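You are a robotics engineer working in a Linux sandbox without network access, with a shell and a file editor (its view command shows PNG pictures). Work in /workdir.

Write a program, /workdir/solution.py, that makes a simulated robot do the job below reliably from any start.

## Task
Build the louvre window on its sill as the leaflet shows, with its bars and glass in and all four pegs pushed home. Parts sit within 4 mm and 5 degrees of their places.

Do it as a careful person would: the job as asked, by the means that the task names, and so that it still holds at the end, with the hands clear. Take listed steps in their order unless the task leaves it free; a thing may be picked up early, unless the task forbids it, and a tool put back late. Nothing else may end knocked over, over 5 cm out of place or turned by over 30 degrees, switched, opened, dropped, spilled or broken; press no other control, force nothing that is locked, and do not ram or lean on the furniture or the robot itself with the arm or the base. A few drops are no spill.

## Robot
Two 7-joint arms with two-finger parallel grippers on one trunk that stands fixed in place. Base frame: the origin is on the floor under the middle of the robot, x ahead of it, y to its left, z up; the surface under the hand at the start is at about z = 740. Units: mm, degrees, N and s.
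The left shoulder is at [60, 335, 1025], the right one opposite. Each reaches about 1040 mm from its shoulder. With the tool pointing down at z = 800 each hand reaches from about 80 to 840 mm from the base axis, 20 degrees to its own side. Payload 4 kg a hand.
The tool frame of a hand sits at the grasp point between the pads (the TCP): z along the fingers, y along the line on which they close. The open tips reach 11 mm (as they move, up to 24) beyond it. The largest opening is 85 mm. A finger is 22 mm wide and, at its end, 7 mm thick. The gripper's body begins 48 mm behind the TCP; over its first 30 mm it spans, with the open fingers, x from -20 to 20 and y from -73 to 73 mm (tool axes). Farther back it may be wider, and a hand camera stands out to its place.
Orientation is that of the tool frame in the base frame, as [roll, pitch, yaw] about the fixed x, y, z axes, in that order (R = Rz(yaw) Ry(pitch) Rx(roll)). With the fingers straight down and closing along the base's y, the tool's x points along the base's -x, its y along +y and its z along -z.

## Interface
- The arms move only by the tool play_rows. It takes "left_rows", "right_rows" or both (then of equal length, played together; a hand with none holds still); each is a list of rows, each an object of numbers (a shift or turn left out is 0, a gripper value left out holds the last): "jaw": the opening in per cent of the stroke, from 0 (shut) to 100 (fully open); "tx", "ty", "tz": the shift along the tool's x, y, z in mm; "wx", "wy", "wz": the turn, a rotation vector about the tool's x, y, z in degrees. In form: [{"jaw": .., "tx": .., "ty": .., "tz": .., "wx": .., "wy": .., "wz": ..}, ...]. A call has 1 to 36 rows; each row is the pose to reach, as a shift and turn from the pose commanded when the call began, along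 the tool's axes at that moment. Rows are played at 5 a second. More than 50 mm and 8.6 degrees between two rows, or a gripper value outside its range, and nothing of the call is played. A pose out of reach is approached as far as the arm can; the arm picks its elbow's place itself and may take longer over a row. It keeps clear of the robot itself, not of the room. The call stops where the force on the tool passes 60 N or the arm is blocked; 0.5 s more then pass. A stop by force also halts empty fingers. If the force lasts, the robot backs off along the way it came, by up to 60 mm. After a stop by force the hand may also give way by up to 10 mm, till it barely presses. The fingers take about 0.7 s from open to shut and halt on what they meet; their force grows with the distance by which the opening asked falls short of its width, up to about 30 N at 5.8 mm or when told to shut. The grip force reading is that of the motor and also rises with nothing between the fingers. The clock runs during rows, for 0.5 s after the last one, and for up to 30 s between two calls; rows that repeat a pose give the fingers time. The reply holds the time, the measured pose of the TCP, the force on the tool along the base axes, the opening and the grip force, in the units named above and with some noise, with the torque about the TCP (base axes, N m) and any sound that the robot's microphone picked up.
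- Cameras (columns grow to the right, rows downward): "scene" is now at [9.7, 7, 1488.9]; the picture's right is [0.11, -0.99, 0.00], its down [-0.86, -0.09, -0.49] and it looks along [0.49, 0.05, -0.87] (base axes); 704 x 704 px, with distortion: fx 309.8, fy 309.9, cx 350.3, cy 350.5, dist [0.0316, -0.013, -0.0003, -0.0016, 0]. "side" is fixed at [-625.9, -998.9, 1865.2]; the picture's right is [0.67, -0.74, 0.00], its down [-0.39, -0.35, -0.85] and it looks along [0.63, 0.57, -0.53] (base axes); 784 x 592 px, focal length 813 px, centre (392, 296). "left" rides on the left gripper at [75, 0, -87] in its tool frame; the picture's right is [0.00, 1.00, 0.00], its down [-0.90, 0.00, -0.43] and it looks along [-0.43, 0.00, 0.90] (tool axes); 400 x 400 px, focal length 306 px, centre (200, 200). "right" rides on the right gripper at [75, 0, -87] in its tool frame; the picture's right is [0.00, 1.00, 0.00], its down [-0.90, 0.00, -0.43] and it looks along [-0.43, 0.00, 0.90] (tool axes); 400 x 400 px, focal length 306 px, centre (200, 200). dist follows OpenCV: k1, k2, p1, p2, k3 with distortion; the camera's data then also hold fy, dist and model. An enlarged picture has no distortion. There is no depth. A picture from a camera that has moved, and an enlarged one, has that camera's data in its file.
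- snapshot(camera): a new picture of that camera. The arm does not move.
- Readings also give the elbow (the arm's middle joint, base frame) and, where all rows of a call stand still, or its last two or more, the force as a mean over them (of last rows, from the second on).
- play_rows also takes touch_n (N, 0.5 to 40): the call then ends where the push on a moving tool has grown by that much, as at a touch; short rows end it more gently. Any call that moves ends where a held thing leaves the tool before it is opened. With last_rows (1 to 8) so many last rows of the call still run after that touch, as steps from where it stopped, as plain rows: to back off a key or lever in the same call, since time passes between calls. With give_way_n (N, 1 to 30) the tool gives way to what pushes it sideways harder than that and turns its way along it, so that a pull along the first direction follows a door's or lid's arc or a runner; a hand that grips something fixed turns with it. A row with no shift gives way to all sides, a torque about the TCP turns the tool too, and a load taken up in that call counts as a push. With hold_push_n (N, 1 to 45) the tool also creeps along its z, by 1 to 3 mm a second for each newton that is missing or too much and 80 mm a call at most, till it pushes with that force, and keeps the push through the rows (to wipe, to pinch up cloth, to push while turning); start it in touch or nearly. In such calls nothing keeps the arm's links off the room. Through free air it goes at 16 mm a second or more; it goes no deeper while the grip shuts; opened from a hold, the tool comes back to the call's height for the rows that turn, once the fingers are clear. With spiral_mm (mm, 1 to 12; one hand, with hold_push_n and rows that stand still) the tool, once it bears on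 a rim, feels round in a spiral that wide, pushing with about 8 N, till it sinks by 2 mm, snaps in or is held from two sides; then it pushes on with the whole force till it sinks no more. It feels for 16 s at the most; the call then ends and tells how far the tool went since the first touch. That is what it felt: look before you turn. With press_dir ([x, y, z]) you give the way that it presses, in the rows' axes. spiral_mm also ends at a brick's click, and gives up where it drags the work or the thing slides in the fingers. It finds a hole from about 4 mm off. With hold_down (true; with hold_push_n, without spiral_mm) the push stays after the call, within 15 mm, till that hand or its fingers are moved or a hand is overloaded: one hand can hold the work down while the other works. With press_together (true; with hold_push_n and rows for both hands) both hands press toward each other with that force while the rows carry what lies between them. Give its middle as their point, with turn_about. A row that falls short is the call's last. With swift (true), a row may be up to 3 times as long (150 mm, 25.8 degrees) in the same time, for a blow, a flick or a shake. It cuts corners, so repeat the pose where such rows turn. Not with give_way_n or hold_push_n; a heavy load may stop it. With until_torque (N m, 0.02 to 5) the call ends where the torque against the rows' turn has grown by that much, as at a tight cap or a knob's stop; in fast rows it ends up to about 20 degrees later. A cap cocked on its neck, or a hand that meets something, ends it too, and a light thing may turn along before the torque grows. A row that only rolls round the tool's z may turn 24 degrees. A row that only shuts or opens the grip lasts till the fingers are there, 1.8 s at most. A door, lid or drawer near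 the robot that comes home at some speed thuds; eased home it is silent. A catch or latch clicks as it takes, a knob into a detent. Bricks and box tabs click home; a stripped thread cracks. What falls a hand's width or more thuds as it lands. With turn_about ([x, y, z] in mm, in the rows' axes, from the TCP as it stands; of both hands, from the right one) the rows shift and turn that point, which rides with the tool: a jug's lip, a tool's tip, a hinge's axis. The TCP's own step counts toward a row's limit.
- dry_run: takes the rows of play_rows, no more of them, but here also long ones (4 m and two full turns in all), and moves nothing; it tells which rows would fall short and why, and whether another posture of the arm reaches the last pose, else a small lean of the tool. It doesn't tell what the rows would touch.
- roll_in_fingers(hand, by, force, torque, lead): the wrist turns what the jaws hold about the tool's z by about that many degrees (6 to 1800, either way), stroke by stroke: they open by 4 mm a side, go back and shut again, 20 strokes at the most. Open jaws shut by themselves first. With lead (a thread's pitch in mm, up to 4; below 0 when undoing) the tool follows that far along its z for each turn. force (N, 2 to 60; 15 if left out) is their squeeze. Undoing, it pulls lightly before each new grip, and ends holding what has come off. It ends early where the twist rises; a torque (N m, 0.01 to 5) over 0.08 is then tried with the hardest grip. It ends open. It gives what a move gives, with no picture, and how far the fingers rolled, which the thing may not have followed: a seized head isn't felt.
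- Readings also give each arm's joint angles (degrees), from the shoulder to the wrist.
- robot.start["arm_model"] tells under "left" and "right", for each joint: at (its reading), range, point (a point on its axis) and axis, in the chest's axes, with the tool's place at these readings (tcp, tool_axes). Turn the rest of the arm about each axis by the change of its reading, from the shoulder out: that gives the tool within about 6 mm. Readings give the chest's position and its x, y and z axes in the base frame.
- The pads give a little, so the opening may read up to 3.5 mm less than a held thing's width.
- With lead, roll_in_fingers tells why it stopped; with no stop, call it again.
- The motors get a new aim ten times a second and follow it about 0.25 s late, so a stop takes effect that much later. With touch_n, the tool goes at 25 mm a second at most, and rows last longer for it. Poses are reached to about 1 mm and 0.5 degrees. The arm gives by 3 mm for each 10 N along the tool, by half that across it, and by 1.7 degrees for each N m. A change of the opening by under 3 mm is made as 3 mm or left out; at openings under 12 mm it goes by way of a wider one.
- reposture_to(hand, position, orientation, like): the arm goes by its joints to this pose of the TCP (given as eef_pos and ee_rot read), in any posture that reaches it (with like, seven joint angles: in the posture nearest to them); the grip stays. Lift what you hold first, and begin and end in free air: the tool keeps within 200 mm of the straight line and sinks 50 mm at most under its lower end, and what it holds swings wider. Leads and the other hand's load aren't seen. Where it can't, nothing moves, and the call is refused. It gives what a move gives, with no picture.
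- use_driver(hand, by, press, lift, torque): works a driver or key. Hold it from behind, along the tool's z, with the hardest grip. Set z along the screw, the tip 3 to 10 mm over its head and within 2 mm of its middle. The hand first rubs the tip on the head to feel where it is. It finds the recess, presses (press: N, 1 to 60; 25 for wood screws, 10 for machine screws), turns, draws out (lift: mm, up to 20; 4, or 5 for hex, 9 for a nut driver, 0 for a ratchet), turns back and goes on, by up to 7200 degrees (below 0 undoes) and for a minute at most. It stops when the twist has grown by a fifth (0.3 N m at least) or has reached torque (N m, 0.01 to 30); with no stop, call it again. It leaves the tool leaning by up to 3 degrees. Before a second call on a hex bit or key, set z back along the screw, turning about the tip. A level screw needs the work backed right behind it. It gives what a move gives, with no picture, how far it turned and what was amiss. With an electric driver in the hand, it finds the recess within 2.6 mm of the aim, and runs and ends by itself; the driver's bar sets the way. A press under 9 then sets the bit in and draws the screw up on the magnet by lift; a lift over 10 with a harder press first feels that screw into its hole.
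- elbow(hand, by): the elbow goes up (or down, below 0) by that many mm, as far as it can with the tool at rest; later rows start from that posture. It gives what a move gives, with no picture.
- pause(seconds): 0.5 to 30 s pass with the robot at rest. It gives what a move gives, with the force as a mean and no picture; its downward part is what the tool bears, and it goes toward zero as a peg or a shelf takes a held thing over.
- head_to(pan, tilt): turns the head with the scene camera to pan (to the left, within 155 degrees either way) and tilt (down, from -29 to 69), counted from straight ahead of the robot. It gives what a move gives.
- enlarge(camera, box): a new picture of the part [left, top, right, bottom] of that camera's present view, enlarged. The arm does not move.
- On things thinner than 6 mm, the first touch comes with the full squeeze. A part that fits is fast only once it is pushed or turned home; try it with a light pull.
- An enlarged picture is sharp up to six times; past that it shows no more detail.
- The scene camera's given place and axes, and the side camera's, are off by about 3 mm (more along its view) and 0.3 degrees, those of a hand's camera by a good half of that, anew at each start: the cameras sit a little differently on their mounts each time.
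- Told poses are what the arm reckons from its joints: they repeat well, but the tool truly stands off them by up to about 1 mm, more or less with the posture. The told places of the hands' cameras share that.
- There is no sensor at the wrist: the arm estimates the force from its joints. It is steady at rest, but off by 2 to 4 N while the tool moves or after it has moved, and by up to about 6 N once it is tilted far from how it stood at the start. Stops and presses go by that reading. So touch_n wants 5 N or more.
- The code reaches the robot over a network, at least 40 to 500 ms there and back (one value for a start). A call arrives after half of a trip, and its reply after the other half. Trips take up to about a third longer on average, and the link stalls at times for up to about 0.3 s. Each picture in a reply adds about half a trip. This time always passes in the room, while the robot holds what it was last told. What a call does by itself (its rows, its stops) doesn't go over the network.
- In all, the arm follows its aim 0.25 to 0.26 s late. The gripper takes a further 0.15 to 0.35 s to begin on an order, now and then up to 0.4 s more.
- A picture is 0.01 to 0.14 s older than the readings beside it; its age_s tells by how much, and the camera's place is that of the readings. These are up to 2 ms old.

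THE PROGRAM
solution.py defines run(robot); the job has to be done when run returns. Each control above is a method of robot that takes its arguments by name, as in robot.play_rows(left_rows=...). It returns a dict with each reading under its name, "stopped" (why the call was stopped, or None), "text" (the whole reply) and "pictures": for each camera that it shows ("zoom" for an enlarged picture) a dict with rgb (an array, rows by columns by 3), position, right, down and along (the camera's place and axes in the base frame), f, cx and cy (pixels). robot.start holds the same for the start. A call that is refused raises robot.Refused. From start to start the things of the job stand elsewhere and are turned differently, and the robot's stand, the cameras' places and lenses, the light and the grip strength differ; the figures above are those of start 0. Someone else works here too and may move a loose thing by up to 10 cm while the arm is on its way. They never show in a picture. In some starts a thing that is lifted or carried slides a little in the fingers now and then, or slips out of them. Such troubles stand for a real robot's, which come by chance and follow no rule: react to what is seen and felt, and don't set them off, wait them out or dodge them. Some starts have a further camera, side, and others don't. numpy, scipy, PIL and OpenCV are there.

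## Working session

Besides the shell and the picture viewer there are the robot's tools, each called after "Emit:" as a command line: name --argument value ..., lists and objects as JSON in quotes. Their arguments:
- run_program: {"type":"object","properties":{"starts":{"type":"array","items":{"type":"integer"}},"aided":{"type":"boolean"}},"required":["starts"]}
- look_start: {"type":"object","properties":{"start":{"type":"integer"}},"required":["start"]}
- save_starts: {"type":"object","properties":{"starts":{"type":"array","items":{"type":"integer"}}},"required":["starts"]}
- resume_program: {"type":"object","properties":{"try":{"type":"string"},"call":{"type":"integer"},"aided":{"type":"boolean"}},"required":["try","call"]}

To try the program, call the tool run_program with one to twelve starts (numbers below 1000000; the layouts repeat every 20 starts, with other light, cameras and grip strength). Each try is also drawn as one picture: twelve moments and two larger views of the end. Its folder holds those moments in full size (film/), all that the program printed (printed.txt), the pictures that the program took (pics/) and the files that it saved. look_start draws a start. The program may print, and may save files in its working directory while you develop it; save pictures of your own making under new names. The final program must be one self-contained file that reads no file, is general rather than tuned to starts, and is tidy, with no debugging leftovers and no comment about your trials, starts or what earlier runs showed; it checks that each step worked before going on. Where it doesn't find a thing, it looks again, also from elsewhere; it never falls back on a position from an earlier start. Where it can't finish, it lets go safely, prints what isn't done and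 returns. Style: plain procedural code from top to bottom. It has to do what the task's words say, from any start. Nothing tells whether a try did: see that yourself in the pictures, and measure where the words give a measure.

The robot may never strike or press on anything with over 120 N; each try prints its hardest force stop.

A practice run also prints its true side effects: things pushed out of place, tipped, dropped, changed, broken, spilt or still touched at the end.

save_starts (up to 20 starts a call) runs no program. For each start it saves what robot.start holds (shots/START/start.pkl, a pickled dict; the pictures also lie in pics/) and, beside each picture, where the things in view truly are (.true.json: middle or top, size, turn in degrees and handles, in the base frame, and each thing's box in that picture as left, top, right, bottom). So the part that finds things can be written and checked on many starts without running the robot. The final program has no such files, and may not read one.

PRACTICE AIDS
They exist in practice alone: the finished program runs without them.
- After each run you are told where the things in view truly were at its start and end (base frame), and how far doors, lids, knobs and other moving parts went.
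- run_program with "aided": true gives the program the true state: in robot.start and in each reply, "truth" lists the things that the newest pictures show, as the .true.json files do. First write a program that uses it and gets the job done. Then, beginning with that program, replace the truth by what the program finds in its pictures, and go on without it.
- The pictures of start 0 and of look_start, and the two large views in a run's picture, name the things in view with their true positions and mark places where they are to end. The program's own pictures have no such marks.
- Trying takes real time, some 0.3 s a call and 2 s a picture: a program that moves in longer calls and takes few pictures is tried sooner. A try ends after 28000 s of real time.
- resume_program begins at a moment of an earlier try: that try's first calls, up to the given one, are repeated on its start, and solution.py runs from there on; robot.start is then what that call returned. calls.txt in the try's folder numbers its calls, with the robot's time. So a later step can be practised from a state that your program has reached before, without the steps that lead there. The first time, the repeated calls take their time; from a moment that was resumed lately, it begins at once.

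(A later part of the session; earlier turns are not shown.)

```bash
cd /workdir && for s in 40 53; do echo "== $s"; sed -n '/SAVE peg1_0/,$p' runs/035_start$s/log.txt | grep -v '^left\|^right\|^chest\|^head' | grep -v "> play_rows ('l'.*('r'.*) $" | grep -v "spot head rail\|spot sill" | cut -c1-175 | awk '/SAVE peg1_3/{exit} {print}' ; done | head -90
```

```text
== 40
167 ==== SAVE peg1_0 call 167
173 grip head rail [-0.2 -1.1 0.1 -0.0 -0.1 0.1] [10.9, 42.6, -28.9, 116.4, 26.7, 20.3, 33.5]
177    > play_rows ('l', '[333.6 66.5 766.3]', '[0.8 -1.2 -2.3]', 58.1) stopped in row 7 (left hand): TOUCH
185 spot peg block [185] [616.4 -376.1 777.0][0.00 -0.00 -25.12] [-0.5 -1.3 -0.0 -0.0 -0.0 0.0] 0.91
187 grip peg [0.3 0.4 0.9 0.1 -0.1 0.3] [-15.6, 41.4, -15.2, 109.6, 43.0, 22.0, 120.7]
188 aside [0.0 0.0 0.0] roll 0
189 STRAIN right [0.0 25.9 0.0]
193 backed [12.1 0.3 -3.5] [3.9 -2.2 0.9] [-0.9, 54.2, -27.1, 77.3, 26.5, 54.8, 61.1] [398.9, 341.2, 1273.9]
196 sight [195, 196] [0.3 -0.3 -0.3 0.1 0.2 0.1] held [0.97] [0.97 0.00] anchors [0.97 0.80] ['[-0.2 -0.1 -0.5]', '[-0.0 0.0 -0.0]']
199 lined [-0.16 0.15 -1.05] [0.06 -0.14 -0.01] [48.1, 61.2, -33.8, 68.7, 51.0, 60.3, 83.4]
199 in [-35.16 0.15 -1.16 0.06 -0.14 -0.01] [1.0 0.0 -0.9]
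200    > play_rows ('r', '[418.1 207.1 775.1]', '[0.9 -0.8 -1.0]', 14.3) stopped in row 11 (right hand): TOUCH
201 in [-22.25 -0.17 -1.00 0.06 -0.04 -0.01] [1.3 -1.0 -1.1]
201 press [0.0 0.0 0.0 0.0 0.0 0.0] [0.0 0.0 0.0 0.0 0.0 0.0] [0.0 0.0 0.0 0.0 0.0 0.0] [179.8, -0.3, -92.9] [179.9, 14.3, 176.8]
202 press [0.0 0.0 0.0 0.0 0.2 0.0] [0.0 0.0 0.0 2.2 -0.3 0.0] [0.2 0.0 -0.1 -3.5 -1.8 1.3] [179.8, -0.3, -92.9] [179.9, 14.3, 176.7]
203 press [0.0 0.0 0.0 0.1 0.1 0.1] [0.0 0.0 -0.0 4.3 -0.7 0.1] [0.3 0.0 -0.3 -5.9 -1.8 1.9] [179.8, -0.3, -92.9] [-180.0, 14.2, 176.7]
204 press [0.3 0.0 0.1 0.4 0.0 0.3] [-0.3 0.0 -0.2 6.3 -1.1 0.1] [1.2 -0.2 -0.3 -7.5 -0.9 0.8] [179.8, -0.3, -93.0] [-180.0, 14.0, 176.9]
205 press [0.7 0.1 0.1 1.0 0.5 0.1] [-1.2 -0.1 -0.3 7.8 -1.9 0.3] [2.5 0.3 -1.2 -9.7 -2.0 1.9] [179.9, -0.3, -93.0] [-180.0, 14.0, 176.8]
206 press [1.2 0.0 0.2 1.8 0.5 0.1] [-2.7 0.1 -0.6 9.4 -2.7 0.5] [5.4 -0.1 -2.4 -12.0 -1.9 1.7] [-179.9, -0.3, -93.0] [-180.0, 13.8, 177.0]
207 press [1.7 -0.1 0.4 2.0 0.4 0.1] [-5.0 0.2 -1.2 11.6 -3.4 0.7] [7.7 -0.9 -2.0 -14.9 -1.5 1.8] [-179.7, -0.4, -93.0] [180.0, 13.6, 177.2]
208 eased 0.3 of 0.0 [1.8 -0.1 0.3 2.0 0.7 -0.4] [-0.2 0.5 -0.3 -0.6 -0.4 -1.4] [47.2, 62.0, -33.8, 66.8, 50.6, 60.7, 85.7]
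213 reposture right [-24.1, 13.3, -17.7, 67.2, 4.3, 100.3, 157.7] [144.0, -374.1, 1434.9]
214     -> [-49.7, 20.3, -60.3, 66.8, 17.9, 102.2, 145.2] [145.0, -443.1, 1421.1] [449.7 -410.0 1180.3][180.00 0.00 150.20]
215 inspect peg 215 [-42.8 -0.4 -0.1 -0.0 -0.0 0.1] [0.52 1.00]
215 ==== SAVE peg1_1 call 215
221 backed [12.1 -0.7 -2.9] [3.7 -2.5 -0.7] [-0.1, 54.1, -26.2, 76.8, 25.8, 55.1, 61.6] [399.0, 336.0, 1273.9]
223 press [0.0 0.0 0.0 0.0 0.0 0.0] [0.0 0.0 0.0 0.0 0.0 0.0] [0.0 0.0 0.0 0.0 0.0 0.0] [179.9, 0.0, -93.2] [159.9, 18.7, 169.9]
224 press [0.0 0.0 0.0 2.4 0.4 0.4] [0.0 0.0 0.0 -0.2 -0.5 -0.4] [-0.1 0.0 0.0 0.2 -0.2 0.5] [179.9, 0.0, -93.2] [159.9, 18.7, 169.9]
225 press [0.0 0.0 0.0 6.4 -0.2 0.4] [-0.0 -0.0 0.0 -0.0 -0.5 -0.5] [-0.1 -0.1 0.2 1.3 0.3 0.6] [179.9, 0.0, -93.2] [159.9, 18.7, 169.9]
226 press [0.0 0.1 0.1 7.2 0.3 -0.4] [-0.0 -0.1 -0.1 3.4 -1.2 0.2] [0.2 -0.3 -0.2 -1.9 0.9 0.8] [179.9, 0.0, -93.2] [159.8, 18.9, 170.3]
227 press [0.0 0.1 0.1 7.5 0.3 -0.3] [0.0 -0.2 -0.1 6.0 -1.7 0.4] [0.1 -0.1 -0.1 -5.2 0.6 0.6] [179.9, 0.0, -93.2] [159.8, 18.6, 170.6]
228 press [0.0 0.1 0.1 7.7 0.6 -0.7] [0.0 -0.3 -0.2 8.3 -2.4 1.0] [0.1 -0.1 -0.2 -6.8 1.3 0.7] [179.9, 0.0, -93.2] [159.8, 18.5, 170.7]
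229 press [0.6 0.0 0.3 8.2 0.6 -0.6] [-0.6 -0.2 -0.5 10.2 -3.0 1.4] [0.5 0.0 -0.6 -8.3 1.5 0.5] [180.0, 0.0, -93.2] [159.8, 18.3, 170.8]
230 press [1.1 0.0 0.6 9.3 0.6 -0.6] [-2.0 -0.2 -1.0 11.2 -3.5 1.8] [2.3 0.6 1.6 -9.7 1.2 0.2] [-179.8, -0.1, -93.2] [159.9, 18.2, 170.9]
231 press [1.1 0.0 0.7 9.4 0.2 -1.0] [-3.6 -0.0 -1.2 13.9 -3.7 2.5] [4.0 0.5 0.9 -11.7 1.3 0.2] [-179.7, -0.1, -93.2] [159.9, 18.0, 171.1]
232 press [1.1 0.0 0.7 10.9 0.1 -0.8] [-5.3 0.1 -1.4 14.7 -4.0 2.8] [7.1 0.3 -0.2 -14.1 1.5 -0.9] [-179.4, -0.1, -93.2] [160.0, 17.8, 171.2]
233 press [1.0 0.0 0.8 14.2 0.3 -0.5] [-6.8 0.3 -1.9 15.1 -4.7 2.8] [10.4 -0.9 -0.8 -14.2 1.7 -0.5] [-179.1, -0.1, -93.2] [160.0, 17.8, 171.3]
234 press [1.0 0.0 0.8 14.4 0.1 -0.5] [-8.3 0.3 -2.4 19.0 -5.2 3.0] [12.2 -1.1 -1.2 -18.8 1.5 -0.4] [-179.0, -0.2, -93.2] [160.0, 17.5, 171.5]
235 press [1.0 0.0 0.8 14.8 0.9 -1.2] [-9.8 0.3 -3.0 21.0 -6.5 3.8] [13.8 -0.9 -0.1 -20.3 2.6 -0.8] [-178.9, -0.2, -93.2] [160.0, 17.3, 171.7]
236 press [1.0 0.0 0.9 14.9 0.7 -1.5] [-11.3 0.4 -3.5 23.4 -7.1 4.6] [17.3 -1.2 -1.6 -22.3 2.6 -1.4] [-178.6, -0.2, -93.2] [160.0, 17.1, 171.9]
237 press [0.9 0.0 0.9 15.1 0.7 -1.2] [-12.7 0.4 -4.2 25.5 -7.9 4.9] [18.4 -1.0 -0.7 -24.3 3.0 -1.8] [-178.5, -0.2, -93.2] [160.0, 16.9, 172.0]
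238 eased 14.1 of 48.8 [1.2 0.0 0.6 13.6 0.4 -2.1] [-1.2 0.9 1.5 -0.3 0.6 0.2] [43.3, 53.6, -30.8, 93.3, 78.5, 33.2, 49.0]
243 inspect peg 243 [-39.1 -0.9 0.2 0.0 0.0 1.0] [0.55 1.00]
243 ==== SAVE peg1_2 call 243
249 backed [12.0 -0.4 -2.6] [1.0 -0.6 0.9] [1.0, 53.8, -24.1, 76.4, 23.6, 54.9, 63.5] [398.1, 329.9, 1275.1]
253 press [0.0 0.0 0.0 0.0 0.0 0.0] [0.0 0.0 0.0 0.0 0.0 0.0] [0.0 0.0 0.0 0.0 0.0 0.0] [179.8, -0.1, -93.4] [160.1, 18.9, 169.4]
254 press [0.0 0.0 0.0 2.5 0.2 -0.8] [0.0 0.0 0.0 -0.3 -0.3 0.8] [0.0 0.0 -0.1 0.5 -0.4 0.3] [179.8, -0.1, -93.4] [160.1, 18.9, 169.4]
255 press [0.0 -0.1 0.0 6.9 -0.8 -0.1] [0.0 0.1 -0.0 -0.5 0.2 0.5] [0.1 -0.1 -0.1 0.0 0.6 0.6] [179.8, -0.1, -93.4] [160.1, 18.9, 169.4]
256 press [-0.1 0.0 0.0 8.9 -0.4 0.0] [0.1 0.0 -0.0 1.7 -0.2 0.6] [0.0 -0.1 -0.1 -2.4 1.3 1.0] [179.8, -0.1, -93.4] [160.1, 18.8, 169.5]
257 press [-0.1 -0.1 0.1 9.3 0.0 -0.5] [0.2 0.1 -0.1 5.5 -0.8 1.2] [0.3 -0.1 -0.2 -6.2 0.4 1.8] [179.8, -0.1, -93.4] [160.2, 18.6, 169.8]
258 press [0.5 0.0 0.0 10.1 0.2 -0.6] [-0.2 0.0 -0.1 7.2 -1.5 1.9] [1.7 -0.4 -1.1 -8.2 0.7 1.5] [179.9, -0.1, -93.4] [160.2, 18.4, 169.9]
259 press [1.0 -0.1 -0.1 10.8 0.4 -0.5] [-1.5 0.1 -0.2 8.9 -2.2 2.3] [3.7 -0.4 -1.4 -9.9 1.6 0.6] [179.9, -0.1, -93.4] [160.2, 18.1, 170.0]
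260 press [1.0 0.0 0.0 11.0 0.3 -0.7] [-3.0 0.1 -0.5 11.0 -2.6 2.8] [7.5 -1.5 -2.9 -12.6 2.0 0.5] [-179.8, -0.1, -93.4] [160.1, 18.0, 170.4]
261 press [1.0 0.0 0.1 11.2 0.3 -0.7] [-4.5 0.0 -1.0 13.2 -3.1 3.2] [10.5 -1.4 -2.7 -14.5 2.2 0.0] [-179.5, -0.2, -93.4] [160.1, 17.8, 170.6]
262 press [0.9 0.0 0.1 11.3 0.7 -1.0] [-5.9 -0.0 -1.4 15.5 -4.0 3.9] [12.4 -1.7 -3.3 -16.1 1.4 0.3] [-179.4, -0.2, -93.4] [160.1, 17.7, 170.7]
263 press [0.9 0.0 0.1 11.6 1.0 -1.0] [-7.2 -0.1 -2.0 17.5 -5.1 4.4] [13.5 -1.6 -2.4 -17.9 2.7 -0.6] [-179.3, -0.2, -93.4] [160.1, 17.5, 170.9]
264 press [0.9 0.0 0.2 11.8 1.2 -1.1] [-8.6 -0.2 -2.5 19.8 -6.0 5.0] [17.2 -1.9 -3.8 -20.0 2.8 -0.6] [-179.1, -0.2, -93.4] [160.1, 17.3, 171.1]
265 press [1.3 -0.2 0.3 12.1 1.0 -0.7] [-10.3 -0.0 -3.3 21.8 -6.7 5.0] [18.7 -2.0 -3.7 -23.3 2.7 -0.9] [-178.9, -0.2, -93.4] [160.2, 17.0, 171.2]
266 press [1.3 -0.2 0.3 12.1 0.2 -0.7] [-12.3 0.0 -4.0 24.0 -6.8 5.2] [20.8 -1.7 -2.3 -24.3 2.9 -1.2] [-178.7, -0.2, -93.4] [160.1, 16.9, 171.3]
267 press [0.4 0.1 0.4 18.0 -1.6 -0.4] [-13.4 -0.1 -4.6 20.3 -5.4 5.1] [24.8 -3.0 -1.1 -21.7 2.4 -0.7] [-178.5, -0.2, -93.4] [160.1, 17.2, 171.0]
268 press [0.4 0.1 0.5 18.6 -0.2 -0.3] [-14.0 -0.4 -5.0 23.9 -6.7 5.1] [25.3 -2.0 0.4 -25.9 1.8 -1.1] [-178.4, -0.2, -93.4] [160.2, 16.9, 171.3]
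269 press [0.3 0.1 0.5 19.5 0.4 -0.5] [-14.5 -0.5 -5.2 25.7 -7.9 5.3] [27.2 -2.3 -0.5 -26.9 2.7 -1.6] [-178.3, -0.2, -93.4] [160.2, 16.8, 171.5]
270 eased 19.1 of 45.1 [0.6 0.1 0.1 18.3 0.6 -1.3] [4.4 -0.6 0.9 -1.9 0.1 0.7] [43.1, 53.7, -30.0, 92.2, 76.4, 33.0, 51.2]
275 inspect peg 275 [-30.3 0.4 -0.2 0.0 -0.0 -0.9] [0.76 0.55 0.89 0.95]
== 53
164 ==== SAVE peg1_0 call 164
170 grip head rail [-0.2 -0.5 -0.4 0.0 -0.3 -0.1] [17.8, 39.4, -20.5, 119.9, 15.5, 15.3, 34.5]
174    > play_rows ('l', '[392.6 65.4 766.5]', '[0.4 0.6 -3.2]', 58.0) stopped in row 7 (left hand): TOUCH
182 spot peg block [182] [514.6 -372.3 777.0][0.00 0.00 11.39] [0.3 0.6 0.0 0.0 -0.0 -0.0] 0.97
184 grip peg [-0.4 -0.4 0.0 -0.0 -0.1 -0.0] [-58.4, 56.3, -62.8, 120.8, 81.6, 41.4, 136.0]
185 aside [0.0 0.0 0.0] roll 0
186 STRAIN right [0.0 25.7 0.0]
190 backed [12.5 -0.2 -2.7] [2.9 0.3 -2.3] [8.1, 58.1, -12.7, 62.3, 12.4, 60.3, 69.7] [413.9, 284.9, 1247.9]
193 sight [192, 193] [0.1 0.0 -0.9 0.0 0.6 0.2] held [0.96] [0.96 0.00] anchors [1.00 1.00] ['[-0.4 -0.4 -0.8]', '[0.1 0.0 0.0]']
195 lined [0.15 -0.08 -0.56] [0.10 -0.04 0.16] [37.7, 65.2, -46.3, 68.3, 62.8, 64.5, 87.0]
195 in [-34.85 -0.22 -0.60 0.10 -0.04 0.16] [-1.5 1.1 -2.8]
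196    > play_rows ('r', '[473.4 181.9 775.4]', '[-2.6 0.2 -0.9]', 14.4) stopped in row 10 (right hand): TOUCH
197 in [-22.37 0.04 -0.93 0.10 0.06 0.16] [-2.4 0.0 -0.9]
197 press [0.0 0.0 0.0 0.0 0.0 0.0] [0.0 0.0 0.0 0.0 0.0 0.0] [0.0 0.0 0.0 0.0 0.0 0.0] [-179.7, -0.1, -90.8] [179.9, 14.6, 179.6]
198 press [0.0 0.0 0.1 0.0 0.0 0.1] [0.0 0.0 -0.1 2.2 -0.0 -0.1] [0.1 0.0 -0.3 -3.3 -1.5 0.9] [-179.6, -0.1, -90.8] [-180.0, 14.6, 179.5]
199 press [0.0 0.0 0.1 0.0 0.2 0.1] [0.0 0.0 -0.2 4.4 -0.5 -0.0] [0.2 0.1 -0.3 -6.3 -2.6 1.8] [-179.6, -0.1, -90.8] [-179.9, 14.5, 179.5]
200 press [0.4 0.0 0.2 0.5 0.3 0.0] [-0.4 0.0 -0.4 6.1 -1.1 0.3] [1.4 -0.4 -0.8 -7.3 -1.9 1.7] [-179.6, -0.1, -90.8] [-179.9, 14.4, 179.6]
201 press [1.0 0.2 0.1 1.1 0.1 0.1] [-1.6 -0.2 -0.5 7.8 -1.4 0.5] [2.9 -0.3 0.2 -8.8 -0.5 0.6] [-179.5, -0.1, -90.8] [-179.9, 14.2, 179.8]
202 press [1.2 0.2 0.1 1.4 0.1 0.0] [-3.3 -0.4 -0.5 9.7 -1.6 0.6] [6.2 -0.7 -0.8 -10.7 -0.2 1.0] [-179.2, -0.1, -90.8] [-179.9, 14.1, 179.9]
203 press [1.2 0.2 0.1 2.1 0.6 -0.5] [-5.1 -0.5 -0.7 11.3 -2.2 1.3] [9.3 -0.8 -1.6 -13.7 -1.3 1.8] [-179.0, -0.1, -90.8] [-179.9, 13.8, 179.9]
204 eased 0.9 of 0.0 [1.3 0.2 0.0 2.1 0.5 -1.1] [-0.5 -0.3 0.0 1.3 1.6 -2.1] [37.2, 66.1, -46.0, 65.8, 62.1, 64.8, 89.6]
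210 inspect peg 210 [-43.1 -0.4 -0.1 -0.0 -0.0 0.5] [0.67 1.00]
210 ==== SAVE peg1_1 call 210
216 backed [12.4 -0.7 -2.3] [3.0 -1.6 -1.0] [7.9, 58.5, -13.4, 61.6, 13.0, 61.0, 69.6] [415.1, 285.9, 1246.0]
```

```bash
cd /workdir/dev && ls && cat build.sh ../build.sh 2>/dev/null; cat 10_head.py 20_vision.py
```

```text
10_head.py
20_vision.py
30_motion.py
40_find.py
50_handle.py
60_steps.py
90_run.py
base0.py
dbg.py
ik.py
lay.py
off.py
old1
t1.py
t10.py
t11.py
t12.py
t13.py
t14.py
t15.py
t16.py
t2.py
t3.py
t4.py
t5.py
t6.py
t7.py
t8.py
t9.py
tools.py
up.py
#!/bin/bash
# build.sh [pickle-to-resume-from] [extra file] -> dev solution ; build.sh final -> tidy solution
cd /workdir
if [ "$1" = final ]; then cat dev/[1-9]0_*.py | grep -v '#D$' | sed 's/#F //' > solution.py
else (cat dev/[1-9]0_*.py dev/dbg.py; echo "RESUME='$1'"; [ -n "$2" ] && cat $2) > solution.py; fi
python -m py_compile solution.py && wc -l solution.py && python -m pyflakes solution.py 2>/dev/null
"""Builds the louvre window: bars, jambs, sill pegs, glass blades, head rail, head pegs.

Every part has an outline model that is fitted to the edges in the pictures: where it
lies, again in the fingers just before it goes in, and once more where it ends.
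Poses are 4 x 4 matrices in the base frame, in mm. The sill's frame has its origin in the
middle of its top, x away from the robot, y along the sill and z up.
"""
import cv2
import numpy as np
from scipy.spatial.transform import Rotation

TABLE = 740.0
CLEAR = 1090.0                      # an empty hand at this height passes over everything
UP = np.array([0.0, 0.0, 1.0])
HANDS = ("left", "right")
SHOULDER = {"left": np.array([60.0, 335.0, 1025.0]), "right": np.array([60.0, -335.0, 1025.0])}
PARKED = [-50.0, 21.0, -61.0, 66.0, 19.0, 103.0, 144.0]     # the joints of an arm with its elbow out
WRIST = 309.5                       # from the grasp point back to the wrist

FRAME_X = -33.0                     # the plane of the jambs and the head rail, on the sill
JAMB_Y = 139.0
BAR_X, BAR_PITCH = -13.0, 44.0
BAR_LENGTH, BAR_DEPTH = 254.0, 30.0
JAMB_HEIGHT, TENON = 210.0, 29.0
CLIP_LEAN, CLIP_PITCH, CLIP_DEPTH = 30.0, 66.0, 63.5
PEG_HEAD, PEG_SHAFT, PEG_ROOM = 16.0, 50.0, 105.0
ROLLS = (0, -10, 10, -19, 19, -27, 27)  # how far the hand may be rolled about a peg

# Slack: how far a thing may be off, along and about its own axes (mm, degrees).
ON_TABLE = (10, 10, 0, 0, 0, 5)
IN_FINGERS = (4, 1, 5, 0.7, 3, 0.7)
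LENS = (1, 1, 1, 0.1, 0.1, 0.1)
IN_SEAT = {"bar": (0, 0, 0, 1.8, 1.8, 0), "jamb": (1, 1, 12, 1, 1, 1), "peg": (4, 1.5, 1, 0, 0, 0),
           "glass blade": (4, 3, 0, 0, 2, 1), "head rail": (5, 4, 16, 2, 1, 1)}

GAMMA = 1.8
# Colours, as log(red / green) and log(blue / green) beyond those of the table.
TINT = {"wood": (0.95, -0.3), "beech": (0.48, -0.13), "glass": (0.1, 0.19)}

job = {}                            # the robot, its last readings, its cameras and the parts


class Trouble(Exception):
    """A step that could not be done."""


# ---------------------------------------------------------------- geometry

def shift(x=0.0, y=0.0, z=0.0):
    pose = np.eye(4)
    pose[:3, 3] = x, y, z
    return pose


def turn(axis, degrees):
    pose = np.eye(4)
    pose[:3, :3] = Rotation.from_euler(axis, degrees, degrees=True).as_matrix()
    return pose


def from_twist(twist):
    """The pose for a shift (mm) and a rotation vector (degrees)."""
    pose = shift(*twist[:3])
    pose[:3, :3] = Rotation.from_rotvec(twist[3:], degrees=True).as_matrix()
    return pose


def between(start, end):
    """The shift and rotation vector that lead from start to end, in the axes of start."""
    step = inverse(start) @ end
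    return np.r_[step[:3, 3], Rotation.from_matrix(step[:3, :3]).as_rotvec(degrees=True)]


def inverse(pose):
    return np.linalg.inv(pose)


def apply(pose, points):
    return np.asarray(points, float) @ pose[:3, :3].T + pose[:3, 3]


def norm(vector):
    return np.linalg.norm(vector, axis=-1)


def yaw_of(pose):
    return np.degrees(np.arctan2(pose[1, 0], pose[0, 0]))


def level(pose):
    """The pose with its place and heading, stood upright."""
    return shift(*pose[:3, 3]) @ turn("z", yaw_of(pose))


def pointing(lean=0.0, spin=0.0):
    """A tool that points down, spun about its axis, its fingers leaning ahead."""
    return turn("y", -lean) @ turn("z", spin) @ turn("y", 180)


# ---------------------------------------------------------------- models of the parts
# A model has solid boxes that hide what lies behind them, sharp edges (points with
# their directions), round pieces whose outline depends on the view, and spots of colour.

def box(low, high, pose=np.eye(4)):
    low, high = np.array(low, float), np.array(high, float)
    return pose @ shift(*(low + high) / 2), np.abs(high - low) / 2


def line(a, b, step=3.0):
    a, b = np.array(a, float), np.array(b, float)
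    count = max(1, int(norm(b - a) / step))
    points = a + np.outer((np.arange(count) + 0.5) / count, b - a)
    return np.hstack([points, np.tile((b - a) / norm(b - a), (count, 1))])


def box_edges(solid, step=3.0):
    pose, half = solid
    edges = []
    for axis in range(3):
        for a, b in ((1, 1), (1, -1), (-1, 1), (-1, -1)):
            ends = np.roll([[-1, a, b], [1, a, b]], axis, axis=1) * half
            edges.append(line(*apply(pose, ends), step))
    return np.vstack(edges)


def rectangle(pose, half_x, half_y, step=2.0):
    corners = apply(pose, [(-half_x, -half_y, 0), (half_x, -half_y, 0), (half_x, half_y, 0), (-half_x, half_y, 0)])
    return np.vstack([line(corners[i - 1], corners[i], step) for i in range(4)])


def ring(pose, radius, count=20):
    angle = np.arange(count) * 2 * np.pi / count
    cos, sin, zero = np.cos(angle), np.sin(angle), np.zeros(count)
    return np.hstack([apply(pose, radius * np.c_[cos, sin, zero]), np.c_[-sin, cos, zero] @ pose[:3, :3].T])


def turned_piece(pose, profile):
    """Points on a round piece; profile lists (z, radius)."""
    return np.vstack([ring(pose @ shift(z=z), radius, 32)[:, :3] for z, radius in profile])


def model(solids, edges=(), rounds=(), spots=(), tint=None):
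    return {"solids": solids, "edges": np.vstack([np.zeros((0, 6)), *edges]), "rounds": rounds,
            "spots": np.vstack([np.zeros((0, 6)), *spots])[:, :3], "tint": tint}


def beam_model(depth, length, height, middle, mortise, bar_radius, peg_z):
    """The sill or the head rail; the origin is in the middle of its top."""
    solid = box((-depth / 2, -length / 2, -height), (depth / 2, length / 2, 0))
    edges = [box_edges(solid, 5.0)]
    for y in (-JAMB_Y, JAMB_Y):
        edges.append(rectangle(shift(middle, y), mortise[0] / 2, mortise[1] / 2))
        edges.append(ring(shift(-depth / 2, y, peg_z) @ turn("y", 90), 4.5, 32))
    for k in range(-2, 3):
        edges.append(ring(shift(middle + BAR_X - FRAME_X, k * BAR_PITCH), bar_radius, 14))
    spots = [rectangle(np.eye(4), depth / 2 - 5, length / 2 - 8, 25.0)]
    return model([solid], edges, spots=spots, tint="wood")


def clip_frame(index):
    """A clip's floor in the jamb's frame: z runs out of its mouth, x across it."""
    return shift(6.8, 0, 7.2 + CLIP_PITCH * index) @ turn("y", -CLIP_LEAN)


def jamb_model(side):
    """The left (side 1) or right (-1) jamb; the origin is in the middle of its lower shoulder."""
    top = JAMB_HEIGHT + TENON
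    solids = [box((-29, -14, 0), (29, 14, JAMB_HEIGHT)),
              box((-9, -14, JAMB_HEIGHT), (9, 14, top - 4)), box((-9, -14, 4 - TENON), (9, 14, 0))]
    solids += [box((-6.4, -14 * side, -3), (6.4, -27.4 * side, CLIP_DEPTH), clip_frame(k)) for k in range(3)]
    edges = [box_edges(solid, step) for solid, step in zip(solids, (4, 2, 2, 5, 5, 5))]
    edges += [rectangle(shift(z=z), 6, 11) for z in (top, -TENON)]
    edges += [ring(shift(-9, 0, z) @ turn("y", 90), 5.0) for z in (JAMB_HEIGHT + 15, -15)]
    spots = [line((-24, 8 * side, 10), (-24, 8 * side, JAMB_HEIGHT - 10), 15), line((0, 0, JAMB_HEIGHT), (0, 0, top - 4))]
    return model(solids, edges, spots=spots, tint="wood")


def bar_model():
    """The origin is at the foot."""
    profile = [(0, 2), (5, 5), (BAR_LENGTH - 5, 5), (BAR_LENGTH, 2)]
    return model([box((-3.6, -3.6, 3), (3.6, 3.6, BAR_LENGTH - 3))], rounds=[turned_piece(np.eye(4), profile)])


def peg_model():
    """The origin is under the head; x runs along the shaft."""
    head = turned_piece(turn("y", 90), [(-PEG_HEAD, 6.2), (0.5 - PEG_HEAD, 7.2), (1.5 - PEG_HEAD, 7.7), (-1, 7.7), (0, 7)])
    shaft = turned_piece(turn("y", 90), [(0, 4.1), (PEG_SHAFT - 6, 4.1), (PEG_SHAFT, 2.5)])
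    solids = [box((-PEG_HEAD, -5.4, -5.4), (0, 5.4, 5.4)), box((0, -2.9, -2.9), (PEG_SHAFT - 4, 2.9, 2.9))]
    return model(solids, rounds=[head, shaft])


def blade_model():
    """The origin is in the middle of the lower edge; y runs along the blade."""
    solid = box((-2.5, -123, 0), (2.5, 123, 76))
    edges = [rectangle(shift(z=76), 2.5, 123, 4.0)]
    edges += [rectangle(shift(0, y, 38) @ turn("x", 90), 2.5, 38) for y in (-123, 123)]
    edges += [line((-2.5, y, 76), (2.5, y, 76), 0.6) for y in (-123, 123)]
    return model([solid], edges, spots=[line((0, -122, 76), (0, 122, 76), 6)], tint="glass")


def block_model(length, width, height):
    """A beech holder; the origin is in the middle of its top."""
    solid = box((-length / 2, -width / 2, -height), (length / 2, width / 2, 0))
    spots = [rectangle(np.eye(4), length / 2 - 6, width / 2 - 6, 15.0)]
    return model([solid], [box_edges(solid)], spots=spots, tint="beech")


def new_part(name, shape, pose, holder=None):
    """A thing of the job. One that has a holder goes where that goes, and is given in its frame."""
    part = {"name": name, "model": shape, "holder": holder, "pose": holder["pose"] @ pose if holder else pose,
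            "store": (holder, pose), "home": False}
    job["parts"].append(part)
    return part


def contents(holder):
    return [part for part in job["parts"] if part["holder"] is holder]


def relocate(thing, pose, apart=()):
    """Notes a thing's new pose, and with it those of what it holds, but for the parts listed."""
    for part in contents(thing):
        if not any(part is other for other in apart):
            part["pose"] = pose @ inverse(thing["pose"]) @ part["pose"]
    thing["pose"] = pose

# ---------------------------------------------------------------- pictures

def lens_pose(camera):
    """Where a camera is told to be now."""
    return job["scene"]["told"] if camera == "scene" else tool_pose(camera) @ job[camera]["on_tool"]


def told_pose(picture):
    pose = shift(*picture["position"])
    pose[:3, :3] = Rotation.from_matrix(np.c_[picture["right"], picture["down"], picture["along"]]).as_matrix()
    return pose


def develop(rgb):
    """Linear light, in which edges lie true, and log brightness, in which shadows matter little."""
    rgb = rgb.astype(np.float32)
    shade = np.log(cv2.GaussianBlur(rgb, (0, 0), 1.0) + 12)
    slopes = [cv2.Sobel(shade, cv2.CV_32F, *way) / 8 for way in ((1, 0), (0, 1))]
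    return {"light": cv2.GaussianBlur((rgb + 12) ** GAMMA, (0, 0), 0.8), "size": len(rgb), "slopes": slopes,
            "tints": shade[..., ::2] - shade[..., 1:2],
            "grain": max(0.002, float(np.median(norm(slopes[0][::3, ::3]))))}


def set_up_cameras():
    for camera in ("scene",) + HANDS:
        picture = job["last"]["pictures"][camera]
        job[camera] = {"told": told_pose(picture), "f": picture["f"], "size": picture["rgb"].shape[0],
                       "centre": np.array([picture["cx"], picture["cy"]]), "mount": np.eye(4)}
        if camera in HANDS:
            tool = tool_pose(camera)
            job[camera].update(pose=tool, model=model([]), trail=[], on_tool=inverse(tool) @ told_pose(picture))


def arm_solids(hand, own_camera):
    """Rough boxes round an arm, to know what it hides."""
    tool, half = tool_pose(hand), job["last"][hand + "_width"] / 2
    solids = []
    for side in (-1, 1):
        solids.append(box((-11.5, side * half, -30), (11.5, side * (half + 8), finger_reach(2 * half) + 0.5), tool))
        solids.append(box((-18, side * (half + 2), -80), (18, side * (half + 36), -12), tool))
    if not own_camera:
        solids += [box((-46, -46, -350), (46, 46, -80), tool), box((0, -48, -185), (85, 48, -140), tool),
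                   box((20, -20, -140), (100, 20, -80), tool), box((-21, -45 - half, -80), (21, 45 + half, -47), tool)]
        elbow = np.array(job["last"][hand + "_elbow"])
        for end in (SHOULDER[hand], apply(tool, (0, 0, -310))):
            link = shift(*elbow)
            link[:3, :3] = Rotation.align_vectors([end - elbow], [(0, 0, 1)])[0].as_matrix()
            solids.append(box((-50, -50, -50), (50, 50, norm(end - elbow) + 50), link))
    return solids


def look(camera, points=None, margin=15.0):
    """A picture, enlarged round the given points as far as that shows more."""
    lens = job[camera]
    size, low = lens["size"], np.zeros(2)
    if points is not None:
        seen = apply(inverse(lens_pose(camera) @ lens["mount"]), np.atleast_2d(points))
        depth = np.maximum(seen[:, 2:], 20.0)
        pixels, pad = lens["centre"] + lens["f"] * seen[:, :2] / depth, margin * lens["f"] / depth
        first, last = np.clip((pixels - pad).min(0), 0, size), np.clip((pixels + pad).max(0), 0, size)
        size = np.clip((last - first).max(), size / 6, size)
        low = np.clip((first + last - size) / 2, 0, lens["size"] - size)
    picture = job["robot"].enlarge(camera=camera, box=[float(v) for v in (*low, *(low + size))])["pictures"]["zoom"]
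    view = {"camera": camera, "told": told_pose(picture), "f": picture["f"], **develop(picture["rgb"]),
            "centre": np.array([picture["cx"], picture["cy"]]),
            "arms": [solid for hand in HANDS for solid in arm_solids(hand, hand == camera)]}
    view["pose"] = view["told"] @ lens["mount"]
    if "table" not in lens:
        colours = view["tints"].reshape(-1, 2)
        lens["table"] = np.median(colours[colours[:, 0] < np.percentile(colours[:, 0], 8) + 0.1], axis=0)
    return view


def project(view, points):
    seen = apply(inverse(view["pose"]), points)
    return view["centre"] + view["f"] * seen[..., :2] / np.maximum(seen[..., 2:], 1.0)


def sample(image, pixels):
    pixels = (pixels - 0.5).astype(np.float32)
    return cv2.remap(image, pixels[..., 0], pixels[..., 1], cv2.INTER_LINEAR, borderMode=cv2.BORDER_REPLICATE)


def hidden(points, eye, solids):
    """Which points lie in or behind one of the boxes."""
    covered = np.zeros(len(points), bool)
    for pose, half in solids:
        start = (points - pose[:3, 3]) @ pose[:3, :3]
        ray = (eye - pose[:3, 3]) @ pose[:3, :3] - start + 1e-9
        near, far = (-half + 0.05 - start) / ray, (half - 0.05 - start) / ray
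        enter, leave = np.minimum(near, far).max(1), np.maximum(near, far).min(1)
        covered |= (enter < leave) & (leave > 0) & (enter < 1)
    return covered


def solids_of(part):
    return [(part["pose"] @ pose, half) for pose, half in part["model"]["solids"]]


def members(thing):
    """A hand or a rack that has no model of its own is known by what it holds."""
    return [thing] if thing["model"]["solids"] else contents(thing)


def corners(thing):
    signs = np.array(np.meshgrid(*[(-1, 1)] * 3)).reshape(3, -1).T
    return np.vstack([apply(pose, signs * half) for part in members(thing) for pose, half in solids_of(part)])


def outline(view, thing, alone=False):
    """The edges that the view should show, in the thing's frame.

    For a thing taken alone, only itself and its contents count as hiding them.
    """
    others = [thing] + contents(thing) if alone else job["parts"]
    cover = [solid for part in others if part["model"]["tint"] != "glass" for solid in solids_of(part)]
    found = [np.zeros((0, 6))]
    for part in members(thing):
        edges = [part["model"]["edges"]]
        for cloud in part["model"]["rounds"]:
            pixels = project(view, apply(part["pose"], cloud)).astype(np.float32)
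            hull = cloud[cv2.convexHull(pixels, returnPoints=False)[:, 0]]
            edges += [line(hull[i - 1], hull[i], 2.5) for i in range(len(hull))]
        edges = np.vstack(edges)
        if not alone:
            pixels = project(view, apply(part["pose"], edges[:, :3]))
            edges = edges[((pixels > 4) & (pixels < view["size"] - 4)).all(1)]
        solids = cover + solids_of(part) + ([] if alone else view["arms"])
        edges = edges[~hidden(apply(part["pose"], edges[:, :3]), view["pose"][:3, 3], solids)]
        seat = inverse(thing["pose"]) @ part["pose"]
        found.append(np.c_[apply(seat, edges[:, :3]), edges[:, 3:] @ seat[:3, :3].T])
    return np.vstack(found)


def match_edges(view, part, reach):
    """Looks to both sides of the part's outline for the picture's edges, reach mm far.

    Gives the outline's points in the part's frame, the way in space that each is measured
    along, and how far that way the picture's edge lies (nan where there is none).
    """
    edges = outline(view, part)
    if len(edges) == 0:
        return np.zeros((0, 3)), np.zeros((0, 3)), np.zeros(0)
    points = apply(part["pose"], edges[:, :3])
    pixels = project(view, points)
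    along = project(view, points + 0.1 * edges[:, 3:] @ part["pose"][:3, :3].T) - pixels
    along /= norm(along)[:, None] + 1e-9
    across = np.c_[-along[:, 1], along[:, 0]]
    seen = apply(inverse(view["pose"]), points)
    scale = view["f"] / seen[:, 2]
    width = max(reach * np.median(scale), 2.0)
    steps = np.arange(-np.ceil(width) - 1, np.ceil(width) + 1.1, 0.5)
    grid = pixels[:, None] + steps[None, :, None] * across[:, None]
    profile = sum(sample(view["light"], grid + k * along[:, None]) for k in (-2, 0, 2))
    profile /= GAMMA * np.exp(np.log(profile).mean(1, keepdims=True))
    slope, steps = norm(profile[:, 2:] - profile[:, :-2]), steps[1:-1]
    before, peak, after = slope[:, :-2], slope[:, 1:-1], slope[:, 2:]
    merit = np.sqrt(peak) * ((peak >= before) & (peak > after) & (peak > 3 * view["grain"]))
    merit *= np.exp(-(steps[1:-1] / width) ** 2)
    best = np.arange(len(points)), merit.argmax(1)
    bend = np.minimum(before[best] - 2 * peak[best] + after[best], -1e-9)
    offset = steps[1:-1][best[1]] + 0.25 * (before[best] - after[best]) / bend
    way = np.c_[across, -(across * seen[:, :2]).sum(1) / seen[:, 2]] @ view["pose"][:3, :3].T
    return edges[:, :3], way, np.where(merit[best] > 0, offset / scale, np.nan)


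def support(views, part):
    """The share of the part's visible outline that has an edge in the pictures. Glare blurs that of glass."""
    tolerance = 1.5 if part["model"]["tint"] == "glass" else 0.8
    offsets = np.concatenate([match_edges(view, part, 1.25 * tolerance)[2] for view in views])
    return np.sum(np.abs(offsets) < tolerance) / max(len(offsets), 20)


def fit(views, free, reach=3.0, mounts=None, expected=None):
    """Moves parts until their outlines lie on the pictures' edges.

    free lists (part, slack), the slack being how far it may be off its present (or expected)
    pose along and about its own axes. mounts gives a slack to cameras. Gives their fitted mounts.
    """
    mounts = mounts or {}
    seats = {view["camera"]: inverse(view["told"]) @ view["pose"] for view in views}
    nodes = [part for part, _ in free] + [{"pose": seats[camera]} for camera in mounts]
    slack = np.concatenate([np.array(s, float) for s in [s for _, s in free] + list(mounts.values())]) + 1e-4
    priors = (expected or [part["pose"] for part, _ in free]) + [job[camera]["mount"] for camera in mounts]
    column = {camera: 6 * (len(free) + i) for i, camera in enumerate(mounts)}
    for reach in np.geomspace(reach, 1.0, 6):
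        rows, offsets = [], []
        for view in views:
            for i, (part, _) in enumerate(free):
                points, way, offset = match_edges(view, part, reach)
                found = np.isfinite(offset)
                points, way = points[found], way[found]
                row = np.zeros((len(points), len(slack)))
                local = way @ part["pose"][:3, :3]
                row[:, 6 * i:6 * i + 6] = np.c_[local, np.radians(np.cross(points, local))]
                if view["camera"] in mounts:
                    seen, local = apply(inverse(view["pose"]) @ part["pose"], points), way @ view["pose"][:3, :3]
                    first = column[view["camera"]]
                    row[:, first:first + 6] = -np.c_[local, np.radians(np.cross(seen, local))]
                rows.append(row)
                offsets.append(offset[found])
        rows, offsets = np.vstack(rows), np.concatenate(offsets)
        drift = np.concatenate([between(prior, node["pose"]) for prior, node in zip(priors, nodes)])
        step = np.zeros(len(slack))
        for spread in reach * np.array([1, 0.5, 0.3, 0.25, 0.25]):
            weighted = rows.T / (1 + ((offsets - rows @ step) / spread) ** 2) ** 2
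            step = np.linalg.solve(weighted @ rows + np.diag(slack ** -2), weighted @ offsets - drift / slack ** 2)
        for node, twist in zip(nodes, step.reshape(-1, 6)):
            relocate(node, node["pose"] @ from_twist(twist), apart=nodes)
        for view in views:
            if view["camera"] in mounts:
                view["pose"] = view["told"] @ nodes[column[view["camera"]] // 6]["pose"]
    return {camera: nodes[first // 6]["pose"] for camera, first in column.items()}


def edge_distances(view):
    """For eight directions, each pixel's distance from the nearest edge of that direction."""
    if "distances" not in view:
        dx, dy = view["slopes"]
        strongest = np.argmax(dx ** 2 + dy ** 2, axis=2)[..., None]
        dx, dy = (np.take_along_axis(slope, strongest, 2)[..., 0] for slope in (dx, dy))
        counts = [np.clip(slope * 20 / view["grain"], -30000, 30000).astype(np.int16) for slope in (dx, dy)]
        edges = cv2.Canny(*counts, 50, 100, L2gradient=True) > 0
        direction = np.arctan2(dy, dx) * 8 / np.pi
        maps = [~(edges & (np.abs((direction - k) % 8 - 4) < 0.9)) for k in range(8)]
        view["distances"] = np.stack([cv2.distanceTransform(m.astype(np.uint8), cv2.DIST_L2, 3) for m in maps])
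    return view["distances"]


def rate_poses(view, part, edges, spots, twists, grain):
    """How well the edges and the spots of colour would match the view at each twist of the part."""
    seen_from = inverse(view["pose"]) @ part["pose"]
    turns = (seen_from[:3, :3] @ Rotation.from_rotvec(twists[:, 3:], degrees=True).as_matrix()).astype(np.float32)
    origins = apply(seen_from, twists[:, :3]).astype(np.float32)[:, :, None]

    def place(points):
        seen = turns @ points.T.astype(np.float32) + origins
        scale = np.float32(view["f"]) / np.maximum(seen[:, 2], 1)
        u, v = seen[:, 0] * scale + np.float32(view["centre"][0]), seen[:, 1] * scale + np.float32(view["centre"][1])
        inside = (u > 0) & (v > 0) & (u < view["size"]) & (v < view["size"])
        return u, v, (v.astype(int) * inside, u.astype(int) * inside), inside, scale

    u, v, pixel, inside, scale = place(edges[:, :3])
    u2, v2 = place(edges[:, :3] + edges[:, 3:])[:2]
    direction = np.rint(np.arctan2(v2 - v, u2 - u) * (8 / np.pi)).astype(int) % 8
    distance = edge_distances(view)[(direction, *pixel)] / (grain * scale + 1)
    rating = (np.maximum(1 - distance, 0) * inside).mean(1)
    for tint, points in spots.items():
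        _, _, pixel, inside, _ = place(points)
        rating *= 0.2 + 0.8 * (likeness(view, tint)[pixel] * inside).mean(1)
    return rating


def likeness(view, tint):
    """How much each pixel has that colour, from 0 to 1."""
    if tint not in view:
        off = view["tints"] - job[view["camera"]]["table"] - TINT[tint]
        view[tint] = np.exp(-(norm(off) / (0.1 + 0.25 * norm(TINT[tint]))) ** 4)
    return view[tint]


def search(views, thing, span):
    """Moves the thing to its best match within span, along and about its own axes."""
    random, span = np.random.default_rng(0), np.array(span, float)
    wide = span[:3].max() > 30
    shown = [(view, outline(view, thing, alone=wide)) for view in views]
    shown = [(view, random.permutation(edges)[:160], len(edges)) for view, edges in shown if len(edges) > 5]
    if not shown:
        return
    spots = {}
    if wide and members(thing)[0]["model"]["tint"]:
        points = [apply(inverse(thing["pose"]) @ part["pose"], part["model"]["spots"]) for part in members(thing)]
        spots[members(thing)[0]["model"]["tint"]] = random.permutation(np.vstack(points))[:40]
    points = np.vstack([edges for _, edges, _ in shown])[:, :3]
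    levers = np.r_[1, 1, 1, [np.radians(norm(np.delete(points, axis, 1)).max()) for axis in range(3)]]
    twists = random.uniform(-span, span, (40000 if wide else 3000, 6))
    twists[0] = 0
    for grain in (12, 6, 3, 1.5) if wide else (5, 2.5, 1.2):
        rating = sum(count * np.concatenate([rate_poses(view, thing, edges, spots, twists[i:i + 4000], grain)
                                             for i in range(0, len(twists), 4000)]) for view, edges, count in shown)
        best = twists[np.argsort(-rating)[:100]]
        jitter = random.normal(0, grain / 3, (3000, 6)) / levers
        twists = np.clip(np.vstack([best, np.repeat(best, 30, axis=0) + jitter]), -span, span)
    relocate(thing, thing["pose"] @ from_twist(best[0]))


def measure(views, thing, span, slack):
    """Finds a thing's pose within span of where it is expected. Gives the share of its outline that is seen there."""
    expected = thing["pose"]
    search(views, thing, span)
    fit(views, [(thing, slack)], 2.0, expected=[expected])
    return support(views, thing)


def align(view, anchor, span):
    """Roughly corrects a view's pose, so that it shows the anchor where that is known to be."""
    pose = anchor["pose"]
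    if len(outline(view, anchor)) >= 15:
        search([view], anchor, span)
        view["pose"] = pose @ inverse(anchor["pose"]) @ view["pose"]
        relocate(anchor, pose)
```

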